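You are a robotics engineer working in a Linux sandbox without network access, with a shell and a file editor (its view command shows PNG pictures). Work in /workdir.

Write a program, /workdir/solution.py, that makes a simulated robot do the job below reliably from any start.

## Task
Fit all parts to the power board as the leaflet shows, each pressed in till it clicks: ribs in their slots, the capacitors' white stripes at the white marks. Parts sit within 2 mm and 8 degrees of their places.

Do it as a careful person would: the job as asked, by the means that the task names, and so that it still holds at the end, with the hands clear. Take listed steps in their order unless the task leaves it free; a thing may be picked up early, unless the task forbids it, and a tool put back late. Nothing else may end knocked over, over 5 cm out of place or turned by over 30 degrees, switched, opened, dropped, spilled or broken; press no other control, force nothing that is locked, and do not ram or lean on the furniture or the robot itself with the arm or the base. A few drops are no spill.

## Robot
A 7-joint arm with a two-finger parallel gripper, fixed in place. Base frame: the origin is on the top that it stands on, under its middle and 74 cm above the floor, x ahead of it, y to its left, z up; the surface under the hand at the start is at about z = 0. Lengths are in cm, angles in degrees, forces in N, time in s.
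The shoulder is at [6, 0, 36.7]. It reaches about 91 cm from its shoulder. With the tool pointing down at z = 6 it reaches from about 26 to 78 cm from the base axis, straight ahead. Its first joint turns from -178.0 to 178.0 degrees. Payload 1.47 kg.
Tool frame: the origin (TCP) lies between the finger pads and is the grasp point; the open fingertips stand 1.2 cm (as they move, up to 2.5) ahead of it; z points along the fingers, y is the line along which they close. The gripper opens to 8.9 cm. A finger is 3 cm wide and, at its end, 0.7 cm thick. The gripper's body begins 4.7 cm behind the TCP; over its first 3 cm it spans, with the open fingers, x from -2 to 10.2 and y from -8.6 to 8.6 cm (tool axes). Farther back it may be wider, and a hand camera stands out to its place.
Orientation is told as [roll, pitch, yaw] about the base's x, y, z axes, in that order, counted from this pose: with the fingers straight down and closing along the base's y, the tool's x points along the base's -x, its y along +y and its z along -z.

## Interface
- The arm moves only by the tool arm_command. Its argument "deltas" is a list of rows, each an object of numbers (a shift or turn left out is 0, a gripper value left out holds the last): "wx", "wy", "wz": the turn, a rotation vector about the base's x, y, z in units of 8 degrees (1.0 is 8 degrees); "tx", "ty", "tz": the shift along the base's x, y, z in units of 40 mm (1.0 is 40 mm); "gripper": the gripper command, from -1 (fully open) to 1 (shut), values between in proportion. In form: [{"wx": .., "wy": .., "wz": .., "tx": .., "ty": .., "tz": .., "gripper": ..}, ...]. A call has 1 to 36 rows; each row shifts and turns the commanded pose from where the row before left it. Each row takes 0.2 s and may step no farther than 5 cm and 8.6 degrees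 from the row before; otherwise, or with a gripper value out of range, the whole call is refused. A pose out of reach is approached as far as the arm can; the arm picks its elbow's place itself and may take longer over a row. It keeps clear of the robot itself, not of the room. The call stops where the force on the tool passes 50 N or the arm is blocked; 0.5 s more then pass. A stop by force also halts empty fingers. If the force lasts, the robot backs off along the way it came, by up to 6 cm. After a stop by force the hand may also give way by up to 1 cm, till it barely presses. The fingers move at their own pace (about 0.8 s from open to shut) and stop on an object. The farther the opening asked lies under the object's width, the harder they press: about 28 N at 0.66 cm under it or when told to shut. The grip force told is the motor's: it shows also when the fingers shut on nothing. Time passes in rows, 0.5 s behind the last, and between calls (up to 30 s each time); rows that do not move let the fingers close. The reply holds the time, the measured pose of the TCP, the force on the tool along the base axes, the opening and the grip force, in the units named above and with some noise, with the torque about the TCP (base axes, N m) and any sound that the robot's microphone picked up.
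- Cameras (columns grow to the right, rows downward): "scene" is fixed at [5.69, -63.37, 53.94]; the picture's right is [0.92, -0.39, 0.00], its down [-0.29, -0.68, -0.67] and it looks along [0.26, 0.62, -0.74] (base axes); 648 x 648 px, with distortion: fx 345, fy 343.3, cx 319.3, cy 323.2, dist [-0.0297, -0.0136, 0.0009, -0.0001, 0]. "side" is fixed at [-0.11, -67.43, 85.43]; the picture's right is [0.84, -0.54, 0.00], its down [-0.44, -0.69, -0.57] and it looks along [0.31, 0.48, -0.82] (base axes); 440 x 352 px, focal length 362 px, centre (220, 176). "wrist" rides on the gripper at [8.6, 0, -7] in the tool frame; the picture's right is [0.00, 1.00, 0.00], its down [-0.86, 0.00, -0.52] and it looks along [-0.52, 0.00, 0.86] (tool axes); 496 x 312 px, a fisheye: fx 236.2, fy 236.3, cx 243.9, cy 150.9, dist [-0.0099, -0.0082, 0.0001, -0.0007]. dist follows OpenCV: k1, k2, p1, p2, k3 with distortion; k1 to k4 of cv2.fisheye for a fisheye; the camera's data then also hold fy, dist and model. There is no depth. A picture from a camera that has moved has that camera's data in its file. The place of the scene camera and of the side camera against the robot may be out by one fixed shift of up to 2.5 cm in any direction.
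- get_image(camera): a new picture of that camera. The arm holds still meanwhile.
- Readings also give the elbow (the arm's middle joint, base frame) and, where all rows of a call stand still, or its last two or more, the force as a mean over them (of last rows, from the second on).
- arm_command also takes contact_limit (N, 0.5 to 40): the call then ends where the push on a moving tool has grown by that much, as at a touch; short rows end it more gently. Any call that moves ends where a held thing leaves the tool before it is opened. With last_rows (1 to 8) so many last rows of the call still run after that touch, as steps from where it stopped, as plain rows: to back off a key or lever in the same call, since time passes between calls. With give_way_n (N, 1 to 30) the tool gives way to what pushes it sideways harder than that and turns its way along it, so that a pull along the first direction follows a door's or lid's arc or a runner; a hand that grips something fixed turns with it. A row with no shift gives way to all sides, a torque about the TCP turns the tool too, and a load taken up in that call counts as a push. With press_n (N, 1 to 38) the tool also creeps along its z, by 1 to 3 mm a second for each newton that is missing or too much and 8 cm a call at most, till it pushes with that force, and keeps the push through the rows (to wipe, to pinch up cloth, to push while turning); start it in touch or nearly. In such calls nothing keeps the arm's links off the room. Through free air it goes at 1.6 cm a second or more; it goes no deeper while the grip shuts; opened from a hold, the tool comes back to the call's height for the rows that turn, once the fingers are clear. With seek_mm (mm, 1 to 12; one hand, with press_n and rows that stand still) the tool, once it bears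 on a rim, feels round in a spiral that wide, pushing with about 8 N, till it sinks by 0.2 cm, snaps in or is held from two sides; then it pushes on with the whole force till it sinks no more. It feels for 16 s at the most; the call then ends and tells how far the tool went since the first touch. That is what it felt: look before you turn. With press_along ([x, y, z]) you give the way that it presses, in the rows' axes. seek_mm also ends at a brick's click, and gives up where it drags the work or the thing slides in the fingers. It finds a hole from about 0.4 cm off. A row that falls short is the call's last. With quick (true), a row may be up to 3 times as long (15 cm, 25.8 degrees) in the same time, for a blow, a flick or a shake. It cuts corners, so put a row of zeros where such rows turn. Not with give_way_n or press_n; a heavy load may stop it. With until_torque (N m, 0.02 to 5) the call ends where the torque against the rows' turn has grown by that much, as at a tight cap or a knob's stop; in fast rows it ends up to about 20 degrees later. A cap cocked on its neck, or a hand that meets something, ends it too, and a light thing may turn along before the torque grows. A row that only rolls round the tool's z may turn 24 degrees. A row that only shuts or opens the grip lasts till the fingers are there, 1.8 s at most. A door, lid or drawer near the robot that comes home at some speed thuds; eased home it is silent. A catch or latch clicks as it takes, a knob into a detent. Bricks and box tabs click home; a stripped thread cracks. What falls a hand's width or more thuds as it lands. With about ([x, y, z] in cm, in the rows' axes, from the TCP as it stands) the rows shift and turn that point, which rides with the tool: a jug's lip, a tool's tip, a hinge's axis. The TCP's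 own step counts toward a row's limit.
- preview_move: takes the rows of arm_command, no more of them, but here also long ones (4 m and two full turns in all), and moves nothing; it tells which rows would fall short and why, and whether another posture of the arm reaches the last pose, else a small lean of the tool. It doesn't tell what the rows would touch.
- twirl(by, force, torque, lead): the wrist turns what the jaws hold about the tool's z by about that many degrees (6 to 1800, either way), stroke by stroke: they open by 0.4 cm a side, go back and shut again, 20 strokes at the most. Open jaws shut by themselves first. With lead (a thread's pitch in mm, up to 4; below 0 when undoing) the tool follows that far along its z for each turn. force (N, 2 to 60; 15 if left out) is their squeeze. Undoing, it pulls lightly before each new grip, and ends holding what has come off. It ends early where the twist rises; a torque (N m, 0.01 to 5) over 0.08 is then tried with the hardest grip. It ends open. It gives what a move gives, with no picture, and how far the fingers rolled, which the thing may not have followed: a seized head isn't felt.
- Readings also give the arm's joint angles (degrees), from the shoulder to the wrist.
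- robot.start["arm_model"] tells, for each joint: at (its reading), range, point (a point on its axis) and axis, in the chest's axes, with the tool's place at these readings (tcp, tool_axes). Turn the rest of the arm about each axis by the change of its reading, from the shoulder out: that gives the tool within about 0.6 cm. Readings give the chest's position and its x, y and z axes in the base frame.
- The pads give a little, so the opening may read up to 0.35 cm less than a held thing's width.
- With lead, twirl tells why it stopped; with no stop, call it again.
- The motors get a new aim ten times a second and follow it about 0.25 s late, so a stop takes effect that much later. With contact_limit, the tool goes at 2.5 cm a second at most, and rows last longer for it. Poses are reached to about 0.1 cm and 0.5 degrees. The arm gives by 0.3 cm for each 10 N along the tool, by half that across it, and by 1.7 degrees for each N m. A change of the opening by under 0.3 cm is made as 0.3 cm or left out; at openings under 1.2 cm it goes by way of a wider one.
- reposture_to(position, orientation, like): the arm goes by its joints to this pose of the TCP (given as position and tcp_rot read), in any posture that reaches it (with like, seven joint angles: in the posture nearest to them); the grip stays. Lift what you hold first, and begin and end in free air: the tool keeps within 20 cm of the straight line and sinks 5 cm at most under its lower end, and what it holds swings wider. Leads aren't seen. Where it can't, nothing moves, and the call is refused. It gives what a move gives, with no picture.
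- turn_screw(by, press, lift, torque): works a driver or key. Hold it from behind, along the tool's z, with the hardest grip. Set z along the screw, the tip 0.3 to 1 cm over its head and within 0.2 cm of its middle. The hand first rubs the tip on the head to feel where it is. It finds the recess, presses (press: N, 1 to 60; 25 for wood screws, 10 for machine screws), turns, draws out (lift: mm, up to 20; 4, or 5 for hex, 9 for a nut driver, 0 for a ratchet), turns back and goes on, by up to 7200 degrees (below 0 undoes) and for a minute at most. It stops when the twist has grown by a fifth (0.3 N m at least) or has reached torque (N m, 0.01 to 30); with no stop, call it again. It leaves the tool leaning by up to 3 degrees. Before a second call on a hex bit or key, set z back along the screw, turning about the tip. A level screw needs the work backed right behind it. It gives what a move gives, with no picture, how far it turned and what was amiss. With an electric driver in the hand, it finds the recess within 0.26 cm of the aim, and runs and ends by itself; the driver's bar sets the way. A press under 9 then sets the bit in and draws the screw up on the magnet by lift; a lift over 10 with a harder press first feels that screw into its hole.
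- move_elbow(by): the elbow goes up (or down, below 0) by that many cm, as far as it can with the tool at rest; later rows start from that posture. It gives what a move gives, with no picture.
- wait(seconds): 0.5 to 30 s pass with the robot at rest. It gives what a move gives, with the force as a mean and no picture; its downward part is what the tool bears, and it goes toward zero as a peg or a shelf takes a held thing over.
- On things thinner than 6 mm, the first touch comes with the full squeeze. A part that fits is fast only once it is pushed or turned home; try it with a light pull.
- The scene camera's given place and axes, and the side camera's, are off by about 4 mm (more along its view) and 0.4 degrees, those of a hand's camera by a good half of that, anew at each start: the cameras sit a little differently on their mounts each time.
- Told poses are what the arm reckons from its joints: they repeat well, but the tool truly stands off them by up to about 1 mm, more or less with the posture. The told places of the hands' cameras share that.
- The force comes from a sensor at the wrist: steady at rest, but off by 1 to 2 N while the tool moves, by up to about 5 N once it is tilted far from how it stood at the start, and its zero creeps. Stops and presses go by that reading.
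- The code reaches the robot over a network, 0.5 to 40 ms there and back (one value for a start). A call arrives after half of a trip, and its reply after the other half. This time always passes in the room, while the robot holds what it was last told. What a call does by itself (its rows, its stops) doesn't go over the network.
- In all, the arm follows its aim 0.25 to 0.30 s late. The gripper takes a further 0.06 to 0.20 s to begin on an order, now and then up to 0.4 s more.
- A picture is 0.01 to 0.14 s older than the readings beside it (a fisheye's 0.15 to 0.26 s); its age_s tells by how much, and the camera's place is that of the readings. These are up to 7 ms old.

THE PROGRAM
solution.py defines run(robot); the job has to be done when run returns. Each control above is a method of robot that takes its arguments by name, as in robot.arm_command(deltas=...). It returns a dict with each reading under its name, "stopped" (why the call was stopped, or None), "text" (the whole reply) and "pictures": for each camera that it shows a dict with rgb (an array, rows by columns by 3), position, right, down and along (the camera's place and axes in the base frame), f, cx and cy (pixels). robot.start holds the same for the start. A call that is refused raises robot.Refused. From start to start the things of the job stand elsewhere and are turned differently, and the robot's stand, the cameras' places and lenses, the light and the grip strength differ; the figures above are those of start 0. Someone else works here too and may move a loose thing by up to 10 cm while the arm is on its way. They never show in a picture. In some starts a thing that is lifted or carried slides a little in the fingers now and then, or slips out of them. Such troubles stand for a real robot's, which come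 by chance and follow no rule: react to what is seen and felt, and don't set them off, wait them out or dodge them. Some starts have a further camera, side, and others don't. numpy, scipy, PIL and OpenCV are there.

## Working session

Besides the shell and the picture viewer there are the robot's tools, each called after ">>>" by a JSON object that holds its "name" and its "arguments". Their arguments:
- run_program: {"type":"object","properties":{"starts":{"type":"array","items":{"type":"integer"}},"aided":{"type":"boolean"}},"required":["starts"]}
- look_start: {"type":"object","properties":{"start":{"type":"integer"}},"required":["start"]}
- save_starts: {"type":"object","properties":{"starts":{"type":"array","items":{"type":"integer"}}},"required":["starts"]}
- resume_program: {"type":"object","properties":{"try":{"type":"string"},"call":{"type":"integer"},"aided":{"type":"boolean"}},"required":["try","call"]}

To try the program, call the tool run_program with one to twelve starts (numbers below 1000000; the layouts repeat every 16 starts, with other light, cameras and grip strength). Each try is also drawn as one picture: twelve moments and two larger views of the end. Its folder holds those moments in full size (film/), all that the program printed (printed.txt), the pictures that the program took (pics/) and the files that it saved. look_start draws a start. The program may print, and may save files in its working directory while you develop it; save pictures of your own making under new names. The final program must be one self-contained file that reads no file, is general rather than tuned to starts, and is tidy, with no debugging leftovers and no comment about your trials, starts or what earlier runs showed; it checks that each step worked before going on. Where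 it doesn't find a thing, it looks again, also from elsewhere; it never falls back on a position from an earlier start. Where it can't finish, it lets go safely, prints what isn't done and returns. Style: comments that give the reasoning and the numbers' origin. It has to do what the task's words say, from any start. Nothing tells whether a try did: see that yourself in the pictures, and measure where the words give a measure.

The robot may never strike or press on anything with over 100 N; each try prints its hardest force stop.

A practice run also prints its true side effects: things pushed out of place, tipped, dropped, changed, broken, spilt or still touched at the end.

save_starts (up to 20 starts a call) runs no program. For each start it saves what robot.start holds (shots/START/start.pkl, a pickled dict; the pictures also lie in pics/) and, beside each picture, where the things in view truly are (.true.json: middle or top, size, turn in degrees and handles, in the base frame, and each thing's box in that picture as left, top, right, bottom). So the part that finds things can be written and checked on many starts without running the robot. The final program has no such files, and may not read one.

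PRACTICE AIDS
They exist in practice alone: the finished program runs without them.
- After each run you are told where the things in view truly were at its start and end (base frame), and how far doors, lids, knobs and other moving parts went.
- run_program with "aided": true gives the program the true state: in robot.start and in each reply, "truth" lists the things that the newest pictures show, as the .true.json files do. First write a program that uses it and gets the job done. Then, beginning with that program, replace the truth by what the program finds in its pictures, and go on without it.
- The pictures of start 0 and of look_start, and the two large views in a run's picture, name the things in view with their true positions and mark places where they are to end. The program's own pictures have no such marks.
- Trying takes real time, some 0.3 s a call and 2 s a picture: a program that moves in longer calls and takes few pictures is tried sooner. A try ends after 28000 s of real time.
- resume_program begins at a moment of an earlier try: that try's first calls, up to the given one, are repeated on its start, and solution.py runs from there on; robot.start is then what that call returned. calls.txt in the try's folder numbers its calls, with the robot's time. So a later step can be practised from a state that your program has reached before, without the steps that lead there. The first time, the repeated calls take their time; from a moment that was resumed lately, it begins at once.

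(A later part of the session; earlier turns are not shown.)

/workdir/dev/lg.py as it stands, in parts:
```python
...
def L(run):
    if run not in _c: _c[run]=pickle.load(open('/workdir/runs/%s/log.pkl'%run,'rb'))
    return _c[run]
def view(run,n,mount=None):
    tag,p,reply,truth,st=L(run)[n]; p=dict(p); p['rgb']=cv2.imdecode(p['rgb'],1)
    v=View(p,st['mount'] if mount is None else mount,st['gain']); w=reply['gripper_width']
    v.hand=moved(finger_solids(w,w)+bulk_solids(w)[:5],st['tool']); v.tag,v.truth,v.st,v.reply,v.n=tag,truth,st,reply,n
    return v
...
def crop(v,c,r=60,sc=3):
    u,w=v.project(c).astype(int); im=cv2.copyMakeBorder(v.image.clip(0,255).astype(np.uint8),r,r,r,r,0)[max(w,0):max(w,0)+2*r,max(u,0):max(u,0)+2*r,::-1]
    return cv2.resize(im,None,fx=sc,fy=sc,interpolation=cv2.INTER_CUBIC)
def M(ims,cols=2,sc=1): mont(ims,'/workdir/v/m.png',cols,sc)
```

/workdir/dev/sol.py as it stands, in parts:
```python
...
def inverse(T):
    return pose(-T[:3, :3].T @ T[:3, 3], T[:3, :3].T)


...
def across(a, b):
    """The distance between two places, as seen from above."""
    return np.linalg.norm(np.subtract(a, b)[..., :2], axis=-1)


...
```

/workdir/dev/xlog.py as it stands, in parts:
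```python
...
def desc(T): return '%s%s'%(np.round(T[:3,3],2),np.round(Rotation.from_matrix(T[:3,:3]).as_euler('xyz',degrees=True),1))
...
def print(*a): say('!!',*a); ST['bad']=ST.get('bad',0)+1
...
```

```bash
cd /workdir; sed -n 111,168p runs/025_start53/log.txt | cut -c1-210
```

```text
 638 SOCKET 5 relay real 990
 652 EXAMINE [39. 26.  1.] #70-72 relay ERR[-0.12  0.03 -0.01] tilt 90/90 yaw 1 []
 652 TAKE relay at [39. 26.  1.] cost 8.1 w 2.8 mg 0.60 lean 45->45 table[25. 32.] up
 664   hover #73 moved [ 0.09  0.09 -0.  ] ERR[-0.02  0.12 -0.01] tilt 90/90 yaw 1
 669   took w 2.81 grip 28
 678   hold #74 sh 0.14 e 0.88 tip 2 gain 0.88 d [ 0.1   0.11 -0.  ] ERR[ 0.04 -0.08 -0.16] tilt 0/3 yaw 0 
 682   touch f [ 0. -0.  1.] off [ 0.04  0.03 -0.1 ] 
 682   let go at [25.04 31.53  1.8 ] f [ 0.  0. -0.]
 685 TAKE relay at [25. 32.  2.] cost 1.6 w 2.8 mg 0.60 lean 0->0 board FINAL
 689   hover #75 moved [-0.19  0.1   0.  ] ERR[-0.09  0.    0.  ] tilt 0/0 yaw 0
 694   took w 2.81 grip 27
 699   hold #76 sh 0.15 e 0.91 tip 1 gain 1.01 d [0.06 0.08 0.  ] ERR[0.05 0.01 0.26] tilt 1/0 yaw 1 
 699   socket d [-0.01  0.1 ] e 0.47
 703   touch f [-0. -0.  0.] off [ 0.   -0.04  1.5 ] 
 705   press f [-2. -1.  9.] off [ 0.1  -0.1   0.78] 
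 722   seek 3 f [-1.  0.  8.] off [ 0.06 -0.1   0.67] 
 732     heard: snap
 733   bear  10@0.83 17@0.83 23@0.82 30@0.81 34@0.76 35@0.75 29@0.36 2@0.36 side N 5 drift 0.03 rot 0.7
 733   let go at [52.12 11.27  4.49] f [2. 2. 1.]
 736 SOCKET 6 relay real 1105
 750 EXAMINE [33. 10.  1.] #77-79 relay ERR[-0.15  0.06  0.03] tilt 90/90 yaw -0 []
 750 TAKE relay at [32. 11.  1.] cost 8.4 w 2.8 mg 0.60 lean 45->45 table[25. 32.] up
 769   hover #80 moved [ 0.13 -0.03 -0.  ] ERR[-0.02  0.03  0.03] tilt 90/90 yaw -0
 774   took w 2.81 grip 28
 783   hold #81 sh 0.11 e 0.93 tip 1 gain 1.00 d [ 0.03  0.05 -0.  ] ERR[ 0.12 -0.09 -0.07] tilt 0/0 yaw 1 
 786   touch f [-0. -0.  0.] off [ 0.09  0.03 -0.01] 
 786   let go at [25.09 31.53  1.89] f [ 0.  0. -0.]
 790 TAKE relay at [25. 32.  2.] cost 2.6 w 2.8 mg 0.60 lean 0->0 board FINAL
 794   hover #82 moved [-0.17  0.09  0.  ] ERR[-0.17 -0.01  0.  ] tilt 0/0 yaw 1
 798   took w 2.81 grip 28
 806   hold #83 sh 0.14 e 0.92 tip 1 gain 0.99 d [0.04 0.05 0.  ] ERR[-0.06  0.1   0.1 ] tilt 0/0 yaw 0 
 806   socket d [0.01 0.08] e 0.64
 810   touch f [-0.  0.  0.] off [0.02 0.05 1.29] 
 812   press f [-2. -1. 12.] off [0.02 0.03 1.27] 
 829   seek 3 f [ 1. -2.  8.] off [ 0.01 -0.4   1.13] 
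 833   hold #84 sh 0.64 e 0.54 tip 5 gain 1.01 d [0. 0. 0.] ERR[ 1.15 -1.1  -0.04] tilt 1/37 yaw 1 
 833   socket d [-0.01  0.06] e 0.61
 839   touch f [ 1. -1.  1.] off [0.06 0.01 1.48] 
 840   press f [ 0. -2. 11.] off [ 0.34 -0.1   1.09] 
 857   seek 5 f [-1. -1.  8.] off [ 0.18 -0.32  0.94] 
 862   hold #85 sh 0.74 e 0.01 tip 6 gain 0.75 d [0. 0. 0.] ERR[ 1.19 -1.13 -0.18] tilt 1/36 yaw 1 
 862   socket d [0.01 0.05] e 0.59
 867   touch f [ 1. -1.  1.] off [ 0.11 -0.08  1.2 ] 
 869   press f [-1. -2. 11.] off [ 0.29 -0.18  0.92] 
 877   seek 7 f [-1. -1.  9.] off [ 0.57 -0.03  0.85]  it sank and bears again, or
 889   bear  8@0.97 15@0.95 23@0.93 27@0.88 36@0.84 37@0.84 38@0.80 1@0.81 side N 4 drift 0.20 rot 0.9
 889   let go at [49.57  8.01  4.95] f [ 1. -0.  0.]
 908   bear TIP -0@1.41 -0@1.04 8@0.94 17@0.94 26@0.93 34@0.93 39@0.92 41@0.92 45@0.92 7@0.96 side N 9 drift 0.36 rot 0.6
 910   press_home relay False
 910 !! relay: it doesn't go home
 925 EXAMINE [49.  8.  4.] #86-88  []
 940 EXAMINE [ 11. -16.   2.] #89-91  [('bla', 0.64), ('cop', 0.35)]
 984 EXAMINE [  8. -17.   2.] #92-95  [('bla', 0.72), ('bla', 0.71)]
1021 EXAMINE [50. -3.  2.] #96-98  []
1066 !! No view from there: it found no way there; nothing moved
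1072 EXAMINE [  3. -22.   2.] #99-102  [('bla', 0.48), ('bla', 0.4)]
1112 SURVEY #112 mount [-0.08  0.24  0.42][ 0.1 -0.   0.4] ['[45.94  4.93  0.  ][   0.2   -0.2 -135.1]', '[ 25.84 -12.14  -0.  ][   0.     0.  -125.8]', '[58.49 30.01 -0.  ][   0.     0.  -132.6]'] leaf ['[ 64.
1134 EXAMINE [46.  5.  4.] #112-114  []
```

```bash
cd /workdir/dev; cat > t103.py <<'E'
from lg import *
run='025_start53'; ims=[]; last=None
for n in range(83,len(L(run))):
    for t in L(run)[n][3]:
        if t['name']=='relay' and across(t['centre'],(49,8,0))<2.5:
            k=(t['centre'],t['tilt'],t['yaw'])
            if k!=last: print(n,L(run)[n][2]['time_s'],k)
            last=k
for n in (83,84,85,86,87,88):
    v=view(run,n); ims.append(crop(v,np.array([49.2,8,5.5]),60,3))
v=view(run,83); print(desc(inverse(v.st['hold'])))
M(ims,3)
E
python3 t103.py; cat ../runs/025_start*/log.txt ../runs/023_start*/log.txt | awk '/TAKE/{k=$3 $4} / hold #/{ if($5>0.5) print k,$0}' | cut -c1-150
```

```text
83 805.5 ([49.0, 8.0, 7.3], 0, -135.0)
84 833.2 ([47.7, 9.3, 7.4], 37, -136.0)
85 861.6 ([47.9, 9.2, 7.6], 36, -136.0)
86 916.2 ([49.2, 8.0, 4.4], 25, -135.0)
[0.   0.06 3.01] rot [180.   -0.1  90. ]
capacitorat  139   hold #19 sh 0.55 e 0.79 tip 0 gain 1.01 d [-0.02 -0.   -0.  ] ERR[-0.02 -0.05  0.09] tilt 0/1 yaw 3 
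capacitorat  365   hold #46 sh 0.56 e 0.26 tip 3 gain 1.00 d [0. 0. 0.] ERR[-0.08  0.03  0.03] tilt 90/90 yaw -6 
ringchoke  776   hold #93 sh 0.52 e 0.41 tip 2 gain 1.01 d [ 0.01  0.02 -0.  ] ERR[ 0.01 -0.02 -0.06] tilt 0/0 yaw 0 
ringchoke  729   hold #85 sh 0.58 e 0.43 tip 2 gain 1.00 d [0.01 0.01 0.  ] ERR[ 0.09 -0.01 -0.02] tilt 0/1 yaw 0 
controlcard  930   hold #99 sh 0.52 e 0.77 tip 7 gain 0.98 d [0. 0. 0.] ERR[ 0.12 -0.03 -0.02] tilt 0/0 yaw -0 
orangefuse 1158   hold #115 sh 0.53 e 0.70 tip 0 gain 1.03 d [0. 0. 0.] ERR[-0.   -0.01 -0.09] tilt 0/0 yaw -0 
ringchoke  621   hold #69 sh 0.62 e 0.35 tip 2 gain 1.00 d [0. 0. 0.] ERR[-0.08 -0.    0.23] tilt 0/0 yaw 1 
relayat  833   hold #84 sh 0.64 e 0.54 tip 5 gain 1.01 d [0. 0. 0.] ERR[ 1.15 -1.1  -0.04] tilt 1/37 yaw 1 
relayat  862   hold #85 sh 0.74 e 0.01 tip 6 gain 0.75 d [0. 0. 0.] ERR[ 1.19 -1.13 -0.18] tilt 1/36 yaw 1 
controlcard 2448   hold #325 sh 0.55 e 0.80 tip 26 gain 1.01 d [0. 0. 0.] ERR[ 0.1   0.16 -0.12] tilt 0/3 yaw -0 
capacitorat  556   hold #65 sh 0.68 e 0.30 tip 16 gain 0.85 d [0. 0. 0.] ERR[ 0.    0.12 -0.  ] tilt 90/90 yaw 3 
ringchoke  752   hold #84 sh 0.55 e 0.41 tip 0 gain 1.00 d [-0.03 -0.03  0.  ] ERR[-0.14 -0.03 -0.01] tilt 0/1 yaw 0 
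drivercard 1135   hold #116 sh 0.51 e 0.68 tip 4 gain 0.98 d [0. 0. 0.] ERR[ 0.02 -0.06 -0.02] tilt 0/0 yaw 0 
capacitorat  272   hold #33 sh 0.72 e 0.57 tip 15 gain 0.88 d [0. 0. 0.] ERR[-0.   -0.    0.02] tilt 90/90 yaw -165 
ringchoke 1045   hold #174 sh 0.56 e 0.43 tip 2 gain 1.00 d [0. 0. 0.] ERR[-0.09  0.04  0.33] tilt 1/1 yaw 0 
ringchoke  850   hold #104 sh 0.56 e 0.29 tip 2 gain 1.00 d [0. 0. 0.] ERR[-0.07 -0.08 -0.03] tilt 0/0 yaw 0 
controlcard 1064   hold #120 sh 0.72 e 0.65 tip 1 gain 1.03 d [0. 0. 0.] ERR[ 0.03  0.02 -0.05] tilt 0/0 yaw 0 
drivercard 1095   hold #122 sh 0.62 e 0.82 tip 4 gain 0.98 d [0. 0. 0.] ERR[ 0.04  0.1  -0.08] tilt 0/0 yaw 0 
orangefuse 1225   hold #131 sh 0.74 e 0.65 tip 18 gain 0.87 d [0. 0. 0.] ERR[-0.04 -0.06 -0.07] tilt 0/1 yaw 0 
capacitorat  292   hold #39 sh 0.55 e 0.63 tip 2 gain 0.98 d [-0.01  0.02 -0.  ] ERR[ 0.01 -0.06 -0.02] tilt 90/90 yaw -178 
ringchoke  753   hold #91 sh 0.57 e 0.43 tip 1 gain 1.00 d [0.05 0.05 0.  ] ERR[ 0.02 -0.05 -0.11] tilt 0/0 yaw -0 
controlcard 1009   hold #112 sh 0.52 e 0.74 tip 3 gain 1.02 d [0. 0. 0.] ERR[ 0.29 -0.05  0.04] tilt 0/0 yaw 0 
orangefuse 1185   hold #122 sh 0.69 e 0.62 tip 4 gain 1.00 d [0. 0. 0.] ERR[ 0.   -0.02 -0.03] tilt 0/2 yaw -0 
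ringchoke  620   hold #72 sh 0.59 e 0.43 tip 3 gain 0.99 d [0.05 0.06 0.  ] ERR[-0.   -0.02 -0.11] tilt 0/0 yaw 0 
controlcard 1126   hold #124 sh 0.56 e 0.64 tip 6 gain 0.97 d [0. 0. 0.] ERR[ 0.23  0.07 -0.02] tilt 0/0 yaw 0 
capacitorat  661   hold #72 sh 0.56 e 0.43 tip 2 gain 0.99 d [-0.01  0.02 -0.  ] ERR[ 0.16 -0.    0.01] tilt 90/90 yaw 1 
ringchoke  898   hold #96 sh 0.58 e 0.49 tip 5 gain 0.99 d [ 0.02  0.03 -0.  ] ERR[ 0.04 -0.09 -0.04] tilt 0/1 yaw 0 
orangefuse 1273   hold #123 sh 0.63 e 0.90 tip 0 gain 1.00 d [0. 0. 0.] ERR[-0.15 -0.1   0.74] tilt 0/2 yaw 0 
capacitorat  197   hold #26 sh 0.74 e 0.33 tip 1 gain 1.03 d [0. 0. 0.] ERR[ 0.15 -0.05  0.  ] tilt 90/90 yaw -42 
ringchoke  971   hold #113 sh 0.56 e 0.38 tip 0 gain 1.00 d [0.06 0.08 0.  ] ERR[ 0.   -0.19 -0.13] tilt 0/0 yaw -0 
capacitorat  397   hold #52 sh 0.54 e 0.48 aside 0.29 tip 7 gain 0.90 d [-0.05  0.46  0.  ] ERR[-0.24  0.01 -0.36] tilt 90/90 yaw -163 SLID
capacitorat  443   hold #58 sh 0.53 e 0.91 aside 0.05 tip 0 gain 1.00 d [ 0.    0.02 -0.  ] ERR[-0.02 -0.05  0.05] tilt 0/0 yaw 3 
ringchoke  592   hold #72 sh 0.55 e 0.47 aside 0.11 tip 0 gain 1.00 d [ 0.01 -0.   -0.  ] ERR[-0.07  0.02 -0.11] tilt 0/0 yaw 0 
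controlcard  932   hold #105 sh 0.66 e 0.77 aside 0.21 tip 1 gain 0.87 d [0. 0. 0.] ERR[-0.13  0.   -0.1 ] tilt 0/0 yaw -0 
drivercard  956   hold #107 sh 0.64 e 0.77 aside 0.09 tip 4 gain 0.81 d [0. 0. 0.] ERR[-0.1  -0.07 -0.02] tilt 0/0 yaw 0 
ringchoke  824   hold #89 sh 0.58 e 0.64 aside 0.11 tip 2 gain 0.98 d [0.01 0.03 0.  ] ERR[-0.09 -0.01 -0.11] tilt 90/89 yaw -0 
ringchoke 1080   hold #116 sh 0.62 e 0.42 aside 0.42 tip 2 gain 0.99 d [0. 0. 0.] ERR[-0.11  0.12  0.38] tilt 0/0 yaw 1 
ringchoke  675   hold #87 sh 0.61 e 0.43 aside 0.17 tip 0 gain 1.01 d [0. 0. 0.] ERR[ 0.01  0.03 -0.06] tilt 0/0 yaw -0 
relayat  724   hold #92 sh 0.70 e 0.43 aside 0.05 tip 3 gain 1.00 d [0. 0. 0.] ERR[-0.03  0.01  0.06] tilt 0/0 yaw -0 
relayat  799   hold #101 sh 0.57 e 0.42 aside 0.23 tip 5 gain 0.99 d [-0.12 -0.09 -0.  ] ERR[-0.07 -0.13 -0.05] tilt 0/1 yaw 1 
relayat  898   hold #108 sh 0.61 e 0.52 aside 0.19 tip 2 gain 1.00 d [0. 0. 0.] ERR[-0.08 -0.05  0.21] tilt 0/0 yaw -0 
capacitorat  667   hold #82 sh 0.53 e 0.68 aside 0.18 tip 1 gain 0.99 d [0.02 0.04 0.  ] ERR[ 0.03 -0.03 -0.04] tilt 90/90 yaw -1 
capacitorat  768   hold #94 sh 0.52 e 0.76 aside 0.17 tip 2 gain 0.99 d [0.07 0.08 0.  ] ERR[-0.02  0.06  0.14] tilt 0/1 yaw 3 
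ringchoke 1303   hold #145 sh 0.60 e 0.39 aside 0.11 tip 1 gain 1.00 d [-0.01 -0.01 -0.  ] ERR[-0.12 -0.04 -0.08] tilt 0/0 yaw 0 
controlcard 1514   hold #161 sh 0.51 e 0.70 aside 0.11 tip 19 gain 1.00 d [0. 0. 0.] ERR[ 0.01 -0.03 -0.02] tilt 0/0 yaw 1 
orangefuse 1691   hold #172 sh 0.57 e 0.65 aside 0.10 tip 9 gain 0.86 d [0. 0. 0.] ERR[-0.04 -0.03 -0.02] tilt 0/1 yaw 0 
capacitorat  343   hold #45 sh 0.52 e 0.90 aside 0.13 tip 1 gain 1.00 d [ 0.06  0.06 -0.  ] ERR[ 0.01 -0.01  0.03] tilt 0/0 yaw 2 
ringchoke  481   hold #59 sh 0.60 e 0.41 aside 0.09 tip 2 gain 1.00 d [0.01 0.02 0.  ] ERR[ 0.05 -0.02  0.02] tilt 0/0 yaw -0 
controlcard 1180   hold #154 sh 0.53 e 0.69 aside 0.39 tip 9 gain 0.93 d [0. 0. 0.] ERR[ 0.28 -0.04 -0.1 ] tilt 0/0 yaw 0 
ringchoke  698   hold #85 sh 0.58 e 0.42 aside 0.07 tip 0 gain 1.00 d [0.02 0.03 0.  ] ERR[ 0.05 -0.03 -0.07] tilt 0/0 yaw -0 
controlcard  890   hold #101 sh 0.63 e 0.67 aside 0.31 tip 2 gain 1.00 d [0. 0. 0.] ERR[ 0.13 -0.01  0.03] tilt 0/0 yaw 0 
drivercard  913   hold #103 sh 0.62 e 0.81 aside 1.07 tip 1 gain 1.00 d [0. 0. 0.] ERR[ 0.06 -0.   -0.  ] tilt 0/0 yaw -0 
```

View /workdir/v/m.png

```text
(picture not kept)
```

```bash
cd /workdir
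grep -n "SOCKET\|!!" runs/025_start57/log.txt | cut -c1-120 | head -14; awk '/SOCKET 3/,/SOCKET 4/' runs/025_start57/log.txt | cut -c1-190 | head -24; echo; cat runs/02[35]_start*/log.txt | awk '/TAKE/{k=$3; f=($NF=="FINAL")} / seek /{ if(f) c[k" "$3]++} /FINAL$/{n[k]++} END{for(x in c) print x,c[x]; for(x in n) print "n",x,n[x]}' | sort | tr '\n' ';'
```

```text
2:  99 SOCKET 0 capacitor real 292
16: 173 SOCKET 1 capacitor real 390
22: 217 !! capacitor: the held thing left the tool; the commanded pose is now the measured one
38: 310 !! capacitor: stopped in row 5: the held thing left the tool; the commanded pose is now the measured one
61: 430 SOCKET 2 capacitor real 719
90: 569 SOCKET 3 capacitor real 898
95: 664 !! capacitor: it's nowhere to be seen
100: 755 !! capacitor: it's nowhere to be seen
105: 845 !! capacitor: it's nowhere to be seen
110: 941 !! capacitor: it's nowhere to be seen
111: 941 !! GIVEN UP the capacitor can't be fitted
112: 944 SOCKET 4 ring choke real 1387
137:1060 SOCKET 5 relay real 1522
157:1173 SOCKET 6 relay real 1639
 569 SOCKET 3 capacitor real 898
 594 SURVEY #76 mount [-0.07  0.22 -0.4 ][0.  0.  0.1] ['[34.04 30.96 -0.  ][ -0.1  -0.2 -90. ]', '[31.52  8.6  -0.  ][  0.    0.  -96.7]', '[32.74 54.74 -0.  ][  0.    0.  -89.9]'] leaf ['[
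 615 EXAMINE [34. 31.  4.] #76-78  []
 643 SURVEY #88 mount [-0.07  0.22 -0.4 ][0.  0.  0.1] ['[34.04 30.96 -0.  ][ -0.1  -0.2 -90. ]', '[31.52  8.6  -0.  ][  0.    0.  -96.7]', '[32.74 54.74 -0.  ][  0.    0.  -89.9]'] leaf ['[
 664 EXAMINE [34. 31.  4.] #88-90  []
 664 !! capacitor: it's nowhere to be seen
 690 SURVEY #100 mount [-0.07  0.22 -0.4 ][0.  0.  0.1] ['[34.04 30.96 -0.  ][ -0.1  -0.2 -90. ]', '[31.52  8.6  -0.  ][  0.    0.  -96.7]', '[32.74 54.74 -0.  ][  0.    0.  -89.9]'] leaf ['
 710 EXAMINE [34. 31.  4.] #100-102  []
 735 SURVEY #112 mount [-0.07  0.22 -0.4 ][0.  0.  0.1] ['[34.04 30.96 -0.  ][ -0.1  -0.2 -90. ]', '[31.52  8.6  -0.  ][  0.    0.  -96.7]', '[32.74 54.74 -0.  ][  0.    0.  -89.9]'] leaf ['
 755 EXAMINE [34. 31.  4.] #112-114  []
 755 !! capacitor: it's nowhere to be seen
 779 SURVEY #124 mount [-0.07  0.22 -0.4 ][0.  0.  0.1] ['[34.04 30.96 -0.  ][ -0.1  -0.2 -90. ]', '[31.52  8.6  -0.  ][  0.    0.  -96.7]', '[32.74 54.74 -0.  ][  0.    0.  -89.9]'] leaf ['
 800 EXAMINE [34. 31.  4.] #124-126  []
 824 SURVEY #136 mount [-0.07  0.22 -0.4 ][0.  0.  0.1] ['[34.04 30.96 -0.  ][ -0.1  -0.2 -90. ]', '[31.52  8.6  -0.  ][  0.    0.  -96.7]', '[32.74 54.74 -0.  ][  0.    0.  -89.9]'] leaf ['
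 845 EXAMINE [34. 31.  4.] #136-138  []
 845 !! capacitor: it's nowhere to be seen
 873 SURVEY #148 mount [-0.07  0.22 -0.4 ][0.  0.  0.1] ['[34.04 30.96 -0.  ][ -0.1  -0.2 -90. ]', '[31.52  8.6  -0.  ][  0.    0.  -96.7]', '[32.74 54.74 -0.  ][  0.    0.  -89.9]'] leaf ['
 894 EXAMINE [34. 31.  4.] #148-150  []
 921 SURVEY #160 mount [-0.07  0.22 -0.4 ][0.  0.  0.1] ['[34.04 30.96 -0.  ][ -0.1  -0.2 -90. ]', '[31.52  8.6  -0.  ][  0.    0.  -96.7]', '[32.74 54.74 -0.  ][  0.    0.  -89.9]'] leaf ['
 941 EXAMINE [34. 31.  4.] #160-162  []
 941 !! capacitor: it's nowhere to be seen
 941 !! GIVEN UP the capacitor can't be fitted
 944 SOCKET 4 ring choke real 1387

control 3 2;driver 3 4;n capacitor 75;n control 18;n driver 18;n long 19;n orange 57;n relay 37;n ring 20;n short 19;n yellow 19;orange 3 14;relay 3 13;relay 5 2;relay 7 1;ring 3 1;short 3 3;yellow 3 1;
```

```bash
cd /workdir; sed -n '2,8p;16,44p;61,70p' runs/025_start57/log.txt | cut -c1-200; cd dev; cat > t105.py <<'E'
from lg import *
import sys
run,name=sys.argv[1:3]; a,b=map(int,sys.argv[3:5]); seen=set()
for n in range(a,min(b,len(L(run)))):
    new=[t for t in L(run)[n][3] if name in t['name'] and tuple(np.round(t['centre'])) not in seen]
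    for t in new: seen.add(tuple(np.round(t['centre'])))
    if new: print(n,L(run)[n][2]['time_s'],[(t['centre'],t['tilt']) for t in new])
E
python3 t105.py 025_start57 capac 0 80
```

```text
  99 SOCKET 0 capacitor real 292
 130   stripe #18 turned 0.4 ERR[-0.03 -0.06 -0.03] tilt 0/0 yaw 0
 130 EXAMINE [39. 55.  3.] #15-18 capac ERR[-0.03 -0.06 -0.03] tilt 0/0 yaw 0 []
 130 TAKE capacitor at [39. 55.  3.] cost 0.9 w 2.9 mg 0.60 lean 0->0 board FINAL
 138   hover #19 moved [-0.02  0.01  0.  ] ERR[-0.05 -0.05 -0.03] tilt 0/0 yaw 0
 142   took w 2.95 grip 27
 150   hold #20 sh 0.33 e 0.76 tip 1 gain 1.00 d [-0.06 -0.04 -0.  ] ERR[-0.03  0.04  0.  ] tilt 0/0 yaw 0 
 173 SOCKET 1 capacitor real 390
 187 EXAMINE [32. 66.  1.] #22-24 capac ERR[-0.1  -0.09 -0.05] tilt 90/90 yaw 90 []
 187 TAKE capacitor at [32. 67.  1.] cost 7.8 w 2.9 mg 0.40 lean 45->45 ring nests up
 205   hover #25 moved [ 0.04 -0.11 -0.  ] ERR[-0.06 -0.2  -0.05] tilt 90/90 yaw 90
 209   took w 3.01 grip 28
 217    STOP the held thing left the tool; the commanded pose is now the measured one fill/set_down/enter/approach/travel/<genexpr>/swing
 217 !! capacitor: the held thing left the tool; the commanded pose is now the measured one
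 217   let go at [32.8  58.88 10.18] f [-1. -0.  0.]
 218     heard: thud, thud, thud
 231 EXAMINE [33. 59.  4.] #26-28  []
 251 EXAMINE [25. 70.  1.] #29-31 capac ERR[-0.02 -0.02 -0.02] tilt 90/90 yaw -90 []
 251 TAKE capacitor at [25. 70.  1.] cost 10.0 w 2.9 mg 0.60 lean 15->15 table[11. 46.] lying
 259   hover #32 moved [-0.05 -0.06  0.  ] ERR[-0.06 -0.07 -0.02] tilt 90/90 yaw -90
 264   took w 3.01 grip 28
 272   hold #33 sh 0.72 e 0.57 tip 15 gain 0.88 d [0. 0. 0.] ERR[-0.   -0.    0.02] tilt 90/90 yaw -165 
 276   touch f [-0. -0.  1.] off [-0.03  0.01 -0.  ] 
 276   let go at [10.97 45.51  1.49] f [-1. -0.  0.]
 291 EXAMINE [11. 46.  1.] #34-36 capac ERR[ 0.04 -0.08 -0.01] tilt 90/90 yaw 0 []
 291 TAKE capacitor at [11. 45.  1.] cost 7.9 w 2.9 mg 0.40 lean 45->45 ring nests up
 302   hover #37 moved [ 0.06  0.05 -0.  ] ERR[ 0.09 -0.03 -0.01] tilt 90/90 yaw 0
 307   took w 2.95 grip 28
 310    STOP stopped in row 5: the held thing left the tool; the commanded pose is now the measured one fill/set_down/enter/approach/travel/follow/follow
 310 !! capacitor: stopped in row 5: the held thing left the tool; the commanded pose is now the measured one
 310   let go at [11.06 45.36 11.89] f [ 1.  1. -0.]
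 328 EXAMINE [11. 45.  2.] #38-40 capac ERR[ 0.01 -0.18  0.04] tilt 90/90 yaw -1 []
 328 TAKE capacitor at [11. 45.  2.] cost 7.9 w 2.9 mg 0.60 lean 30->60 ring nests up
 346   hover #41 moved [ 0.03  0.04 -0.  ] ERR[ 0.03 -0.14  0.04] tilt 90/90 yaw -1
 351   took w 2.92 grip 28
 360   hold #42 sh 0.26 e 0.82 tip 2 gain 0.98 d [-0.01  0.01  0.  ] ERR[-0.12  0.02  0.07] tilt 0/0 yaw -5 
 430 SOCKET 2 capacitor real 719
 439 EXAMINE [35. 46.  1.] #50-52 capac ERR[ 0.03 -0.09 -0.03] tilt 90/90 yaw 1 []
 439 TAKE capacitor at [35. 46.  1.] cost 11.3 w 4.6 mg 0.60 lean 0->0 table[11. 46.] lying
 451   hover #53 moved [ 0.01 -0.   -0.  ] ERR[ 0.04 -0.09 -0.03] tilt 90/90 yaw 1
 456   took w 4.48 grip 28
 461   hold #54 sh 0.32 e 0.81 tip 0 gain 1.01 d [0.05 0.03 0.  ] ERR[-0.02 -0.07 -0.07] tilt 90/90 yaw -0 
 465   touch f [0. 0. 1.] off [-0.03  0.03 -0.06] 
 465   let go at [10.97 45.53  1.43] f [ 0. -0.  0.]
 479 EXAMINE [11. 46.  1.] #55-57 capac ERR[ 0.04 -0.07 -0.03] tilt 90/90 yaw -0 []
 479 TAKE capacitor at [11. 46.  1.] cost 7.9 w 2.9 mg 0.60 lean 30->60 ring nests up
0 2.8 [([32.1, 66.6, 1.5], 90), ([39.0, 54.8, 3.4], 0), ([35.0, 46.2, 1.5], 90), ([25.4, 69.7, 1.5], 90)]
20 149.6 [([38.8, 40.1, 7.7], 0)]
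21 173.2 [([38.9, 40.2, 4.9], 0)]
26 223.5 [([-7.3, 96.2, -72.5], 90)]
33 272.0 [([11.0, 45.5, 3.0], 90)]
34 283.6 [([11.0, 45.4, 1.5], 90)]
42 359.8 [([39.1, 58.9, 6.1], 0)]
43 374.8 [([39.0, 58.9, 3.4], 0)]
48 409.5 [([38.9, 35.9, 7.8], 1)]
49 429.9 [([38.9, 36.0, 4.9], 0)]
55 470.5 [([11.0, 45.6, 1.5], 90)]
59 503.1 [([39.0, 50.6, 6.2], 0)]
60 518.1 [([38.9, 50.6, 3.4], 0)]
65 549.0 [([38.9, 31.8, 7.8], 1)]
66 569.2 [([38.9, 31.8, 4.9], 0)]
```

```bash
cd /workdir; grep -n "SOCKET\|!!" runs/025_start58/log.txt | cut -c1-120 | head -12;  awk '/SOCKET 3/,/SOCKET 4/' runs/025_start58/log.txt | cut -c1-190 | head -16; cd dev; python3 t105.py 025_start58 capac 0 90 | cut -c1-150
```

```text
2:  89 SOCKET 0 capacitor real 288
26: 259 SOCKET 1 capacitor real 557
47: 351 SOCKET 2 capacitor real 672
50: 382 !! capacitor: it isn't where it was
79: 547 SOCKET 3 capacitor real 914
83: 589 !! capacitor: the fingers can't get at it
88: 658 !! capacitor: the fingers can't get at it
90: 670 !! capacitor: the fingers can't get at it
92: 682 !! capacitor: the fingers can't get at it
93: 682 !! GIVEN UP the capacitor can't be fitted
94: 689 SOCKET 4 ring choke real 1135
98: 718 !! ring choke: the fingers can't get at it
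 547 SOCKET 3 capacitor real 914
 547 SLIDE [86.71 16.48  3.08][180.  -52.  -19.7] [77.49 24.16  3.28] 6.5
 572   slid to [77.41 24.24  9.33]
 589 EXAMINE [81. 23.  2.] #63-65  []
 589 !! capacitor: the fingers can't get at it
 615 SURVEY #75 mount [ 0.14  0.05 -0.27][ 0.  -0.4  0.4] ['[49.62  8.35  0.  ][   0.2   -0.1 -135.7]', '[26.91 -4.3  -0.  ][   0.     0.  -128.4]', '[65.52 26.1  -0.  ][   0.     0.  -135.8
 635 EXAMINE [50.  8.  4.] #75-77  []
 646 EXAMINE [91. 13.  2.] #78-80 capac ERR[ 0.23 -0.23 -0.3 ] tilt 90/90 yaw -1 []
 658 EXAMINE [91. 14.  1.] #81-83 capac ERR[-0.06 -0.13 -0.02] tilt 90/90 yaw -1 []
 658 !! capacitor: the fingers can't get at it
 670 EXAMINE [91. 14.  1.] #84-86 capac ERR[ 0.23 -0.23 -0.33] tilt 90/90 yaw -2 []
 670 !! capacitor: the fingers can't get at it
 682 EXAMINE [91. 14.  1.] #87-89 capac ERR[-0.08 -0.12 -0.02] tilt 90/90 yaw -1 []
 682 !! capacitor: the fingers can't get at it
 682 !! GIVEN UP the capacitor can't be fitted
 689 SOCKET 4 ring choke real 1135
0 3.1 [([81.7, 16.4, 1.5], 90), ([72.7, 17.6, 1.9], 75), ([70.7, 13.7, 1.5], 90), ([79.4, 35.3, 1.5], 90)]
23 164.0 [([90.0, 15.6, 1.5], 90)]
25 191.9 [([66.8, 18.8, 6.2], 2)]
26 205.0 [([66.8, 18.8, 3.4], 0)]
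31 240.4 [([59.5, 11.4, 7.7], 0)]
32 258.7 [([59.4, 11.5, 4.9], 1)]
34 279.0 [([68.6, 29.1, 6.1], 1)]
35 293.4 [([68.5, 29.1, 3.4], 0)]
40 327.3 [([56.5, 8.4, 7.7], 1)]
41 351.4 [([56.5, 8.6, 4.9], 1)]
50 426.6 [([34.0, 36.5, 2.9], 90)]
51 439.2 [([34.0, 37.0, 1.5], 90)]
55 473.2 [([68.5, 29.0, 6.0], 1)]
56 485.2 [([68.7, 29.2, 3.4], 9)]
61 523.9 [([53.6, 5.5, 7.7], 1)]
62 546.6 [([53.5, 5.6, 4.9], 1)]
63 577.6 [([90.6, 14.0, 1.5], 90)]
```

```bash
cd /workdir; awk '/SOCKET 4/,/SOCKET 5/' runs/025_start48/log.txt | grep -v SURVEY | cut -c1-170 | head -36; cd dev; python3 t105.py 025_start48 choke 0 400 | cut -c1-150
```

```text
 620 SOCKET 4 ring choke real 939
 643 EXAMINE [54.  1.  1.] #72-74 ring  ERR[-0.   -0.05 -0.02] tilt 94/93 yaw -1 []
 643 TAKE ring choke at [54.  1.  1.] cost 11.0 w 3.4 mg 0.40 lean 49->45 table[  7. -46.] up
 654   hover #75 moved [-0.08 -0.05 -0.  ] ERR[-0.08 -0.11 -0.02] tilt 94/93 yaw -1
 658   took w 3.68 grip 28
 666     heard: thud
 666    STOP the held thing left the tool; the commanded pose is now the measured one fill/set_down/enter/approach/travel/<genexpr>/swing
 666 !! ring choke: the held thing left the tool; the commanded pose is now the measured one
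 666   let go at [ 63.55 -14.13  32.7 ] f [-0. -1.  1.]
 684 EXAMINE [ 64. -14.  28.] #76-78  []
 718 EXAMINE [ 32. -69.   2.] #79-82  [('bla', 0.52), ('cop', 0.44)]
 749 EXAMINE [ 30. -79.   2.] #83-85 drive ERR[  1.43 -25.56  -0.95] tilt 91/0 yaw -69 [('bla', 0.57), ('bla', 0.45), ('cop', 0.42), ('cop', 0.24), ('cop', 0.21)]
 796 EXAMINE [22. 17.  4.] #86-88  []
 842 EXAMINE [ 34. -29.   4.] #98-100  []
 891 EXAMINE [ 31. -70.   2.] #101-104  [('cop', 0.42), ('bla', 0.38)]
 956 EXAMINE [ 34. -29.   4.] #114-116  []
1005 EXAMINE [ 31. -70.   2.] #117-120  [('cop', 0.42), ('bla', 0.4)]
1005 !! ring choke: it's nowhere to be seen
1069 EXAMINE [ 34. -29.   4.] #130-132  []
1120 EXAMINE [ 31. -73.   1.] #133-136  [('bla', 0.55), ('yel', 0.37), ('cop', 0.36), ('cop', 0.18)]
1245 EXAMINE [ 31. -79.   3.] #137-142 orang? ERR[ 11.33 -24.77   0.76] tilt 75/2 yaw 66 [('bla', 0.58), ('cop', 0.47), ('red', 0.45), ('red', 0.26), ('cop', 0.24)]
1315 EXAMINE [ 34. -29.   4.] #152-154  []
1355 EXAMINE [ 31. -70.   2.] #155-158  [('cop', 0.39)]
1355 !! ring choke: it's nowhere to be seen
1414 EXAMINE [ 34. -29.   4.] #168-170  []
1452 EXAMINE [ 31. -70.   2.] #171-174  [('cop', 0.4), ('bla', 0.39)]
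1519 EXAMINE [ 34. -29.   4.] #184-186  []
1571 EXAMINE [ 31. -70.   2.] #187-190  [('bla', 0.39), ('cop', 0.38)]
1571 !! ring choke: it's nowhere to be seen
1636 EXAMINE [ 34. -29.   4.] #200-202  []
1681 EXAMINE [ 31. -70.   2.] #203-206  [('bla', 0.4), ('cop', 0.37)]
1745 EXAMINE [ 34. -29.   4.] #216-218  []
1789 EXAMINE [ 31. -70.   2.] #219-222  [('cop', 0.42), ('bla', 0.38)]
1789 !! ring choke: it's nowhere to be seen
1789 !! GIVEN UP the ring choke can't be fitted
1809 SOCKET 5 relay real 2569
0 4.4 [([53.8, 0.9, 0.9], 93)]
76 674.5 [([66.8, -9.0, 1.2], 92)]
```

```bash
cd /workdir; wc -l dev/src/*.py
```

```text
    97 dev/src/00_head.py
   236 dev/src/10_models.py
   336 dev/src/20_vision.py
   347 dev/src/30_arm.py
    92 dev/src/35_eye.py
   159 dev/src/40_find.py
   174 dev/src/45_parts.py
   275 dev/src/50_bench.py
   250 dev/src/55_plan.py
   241 dev/src/60_hand.py
   213 dev/src/70_job.py
  2420 total
```

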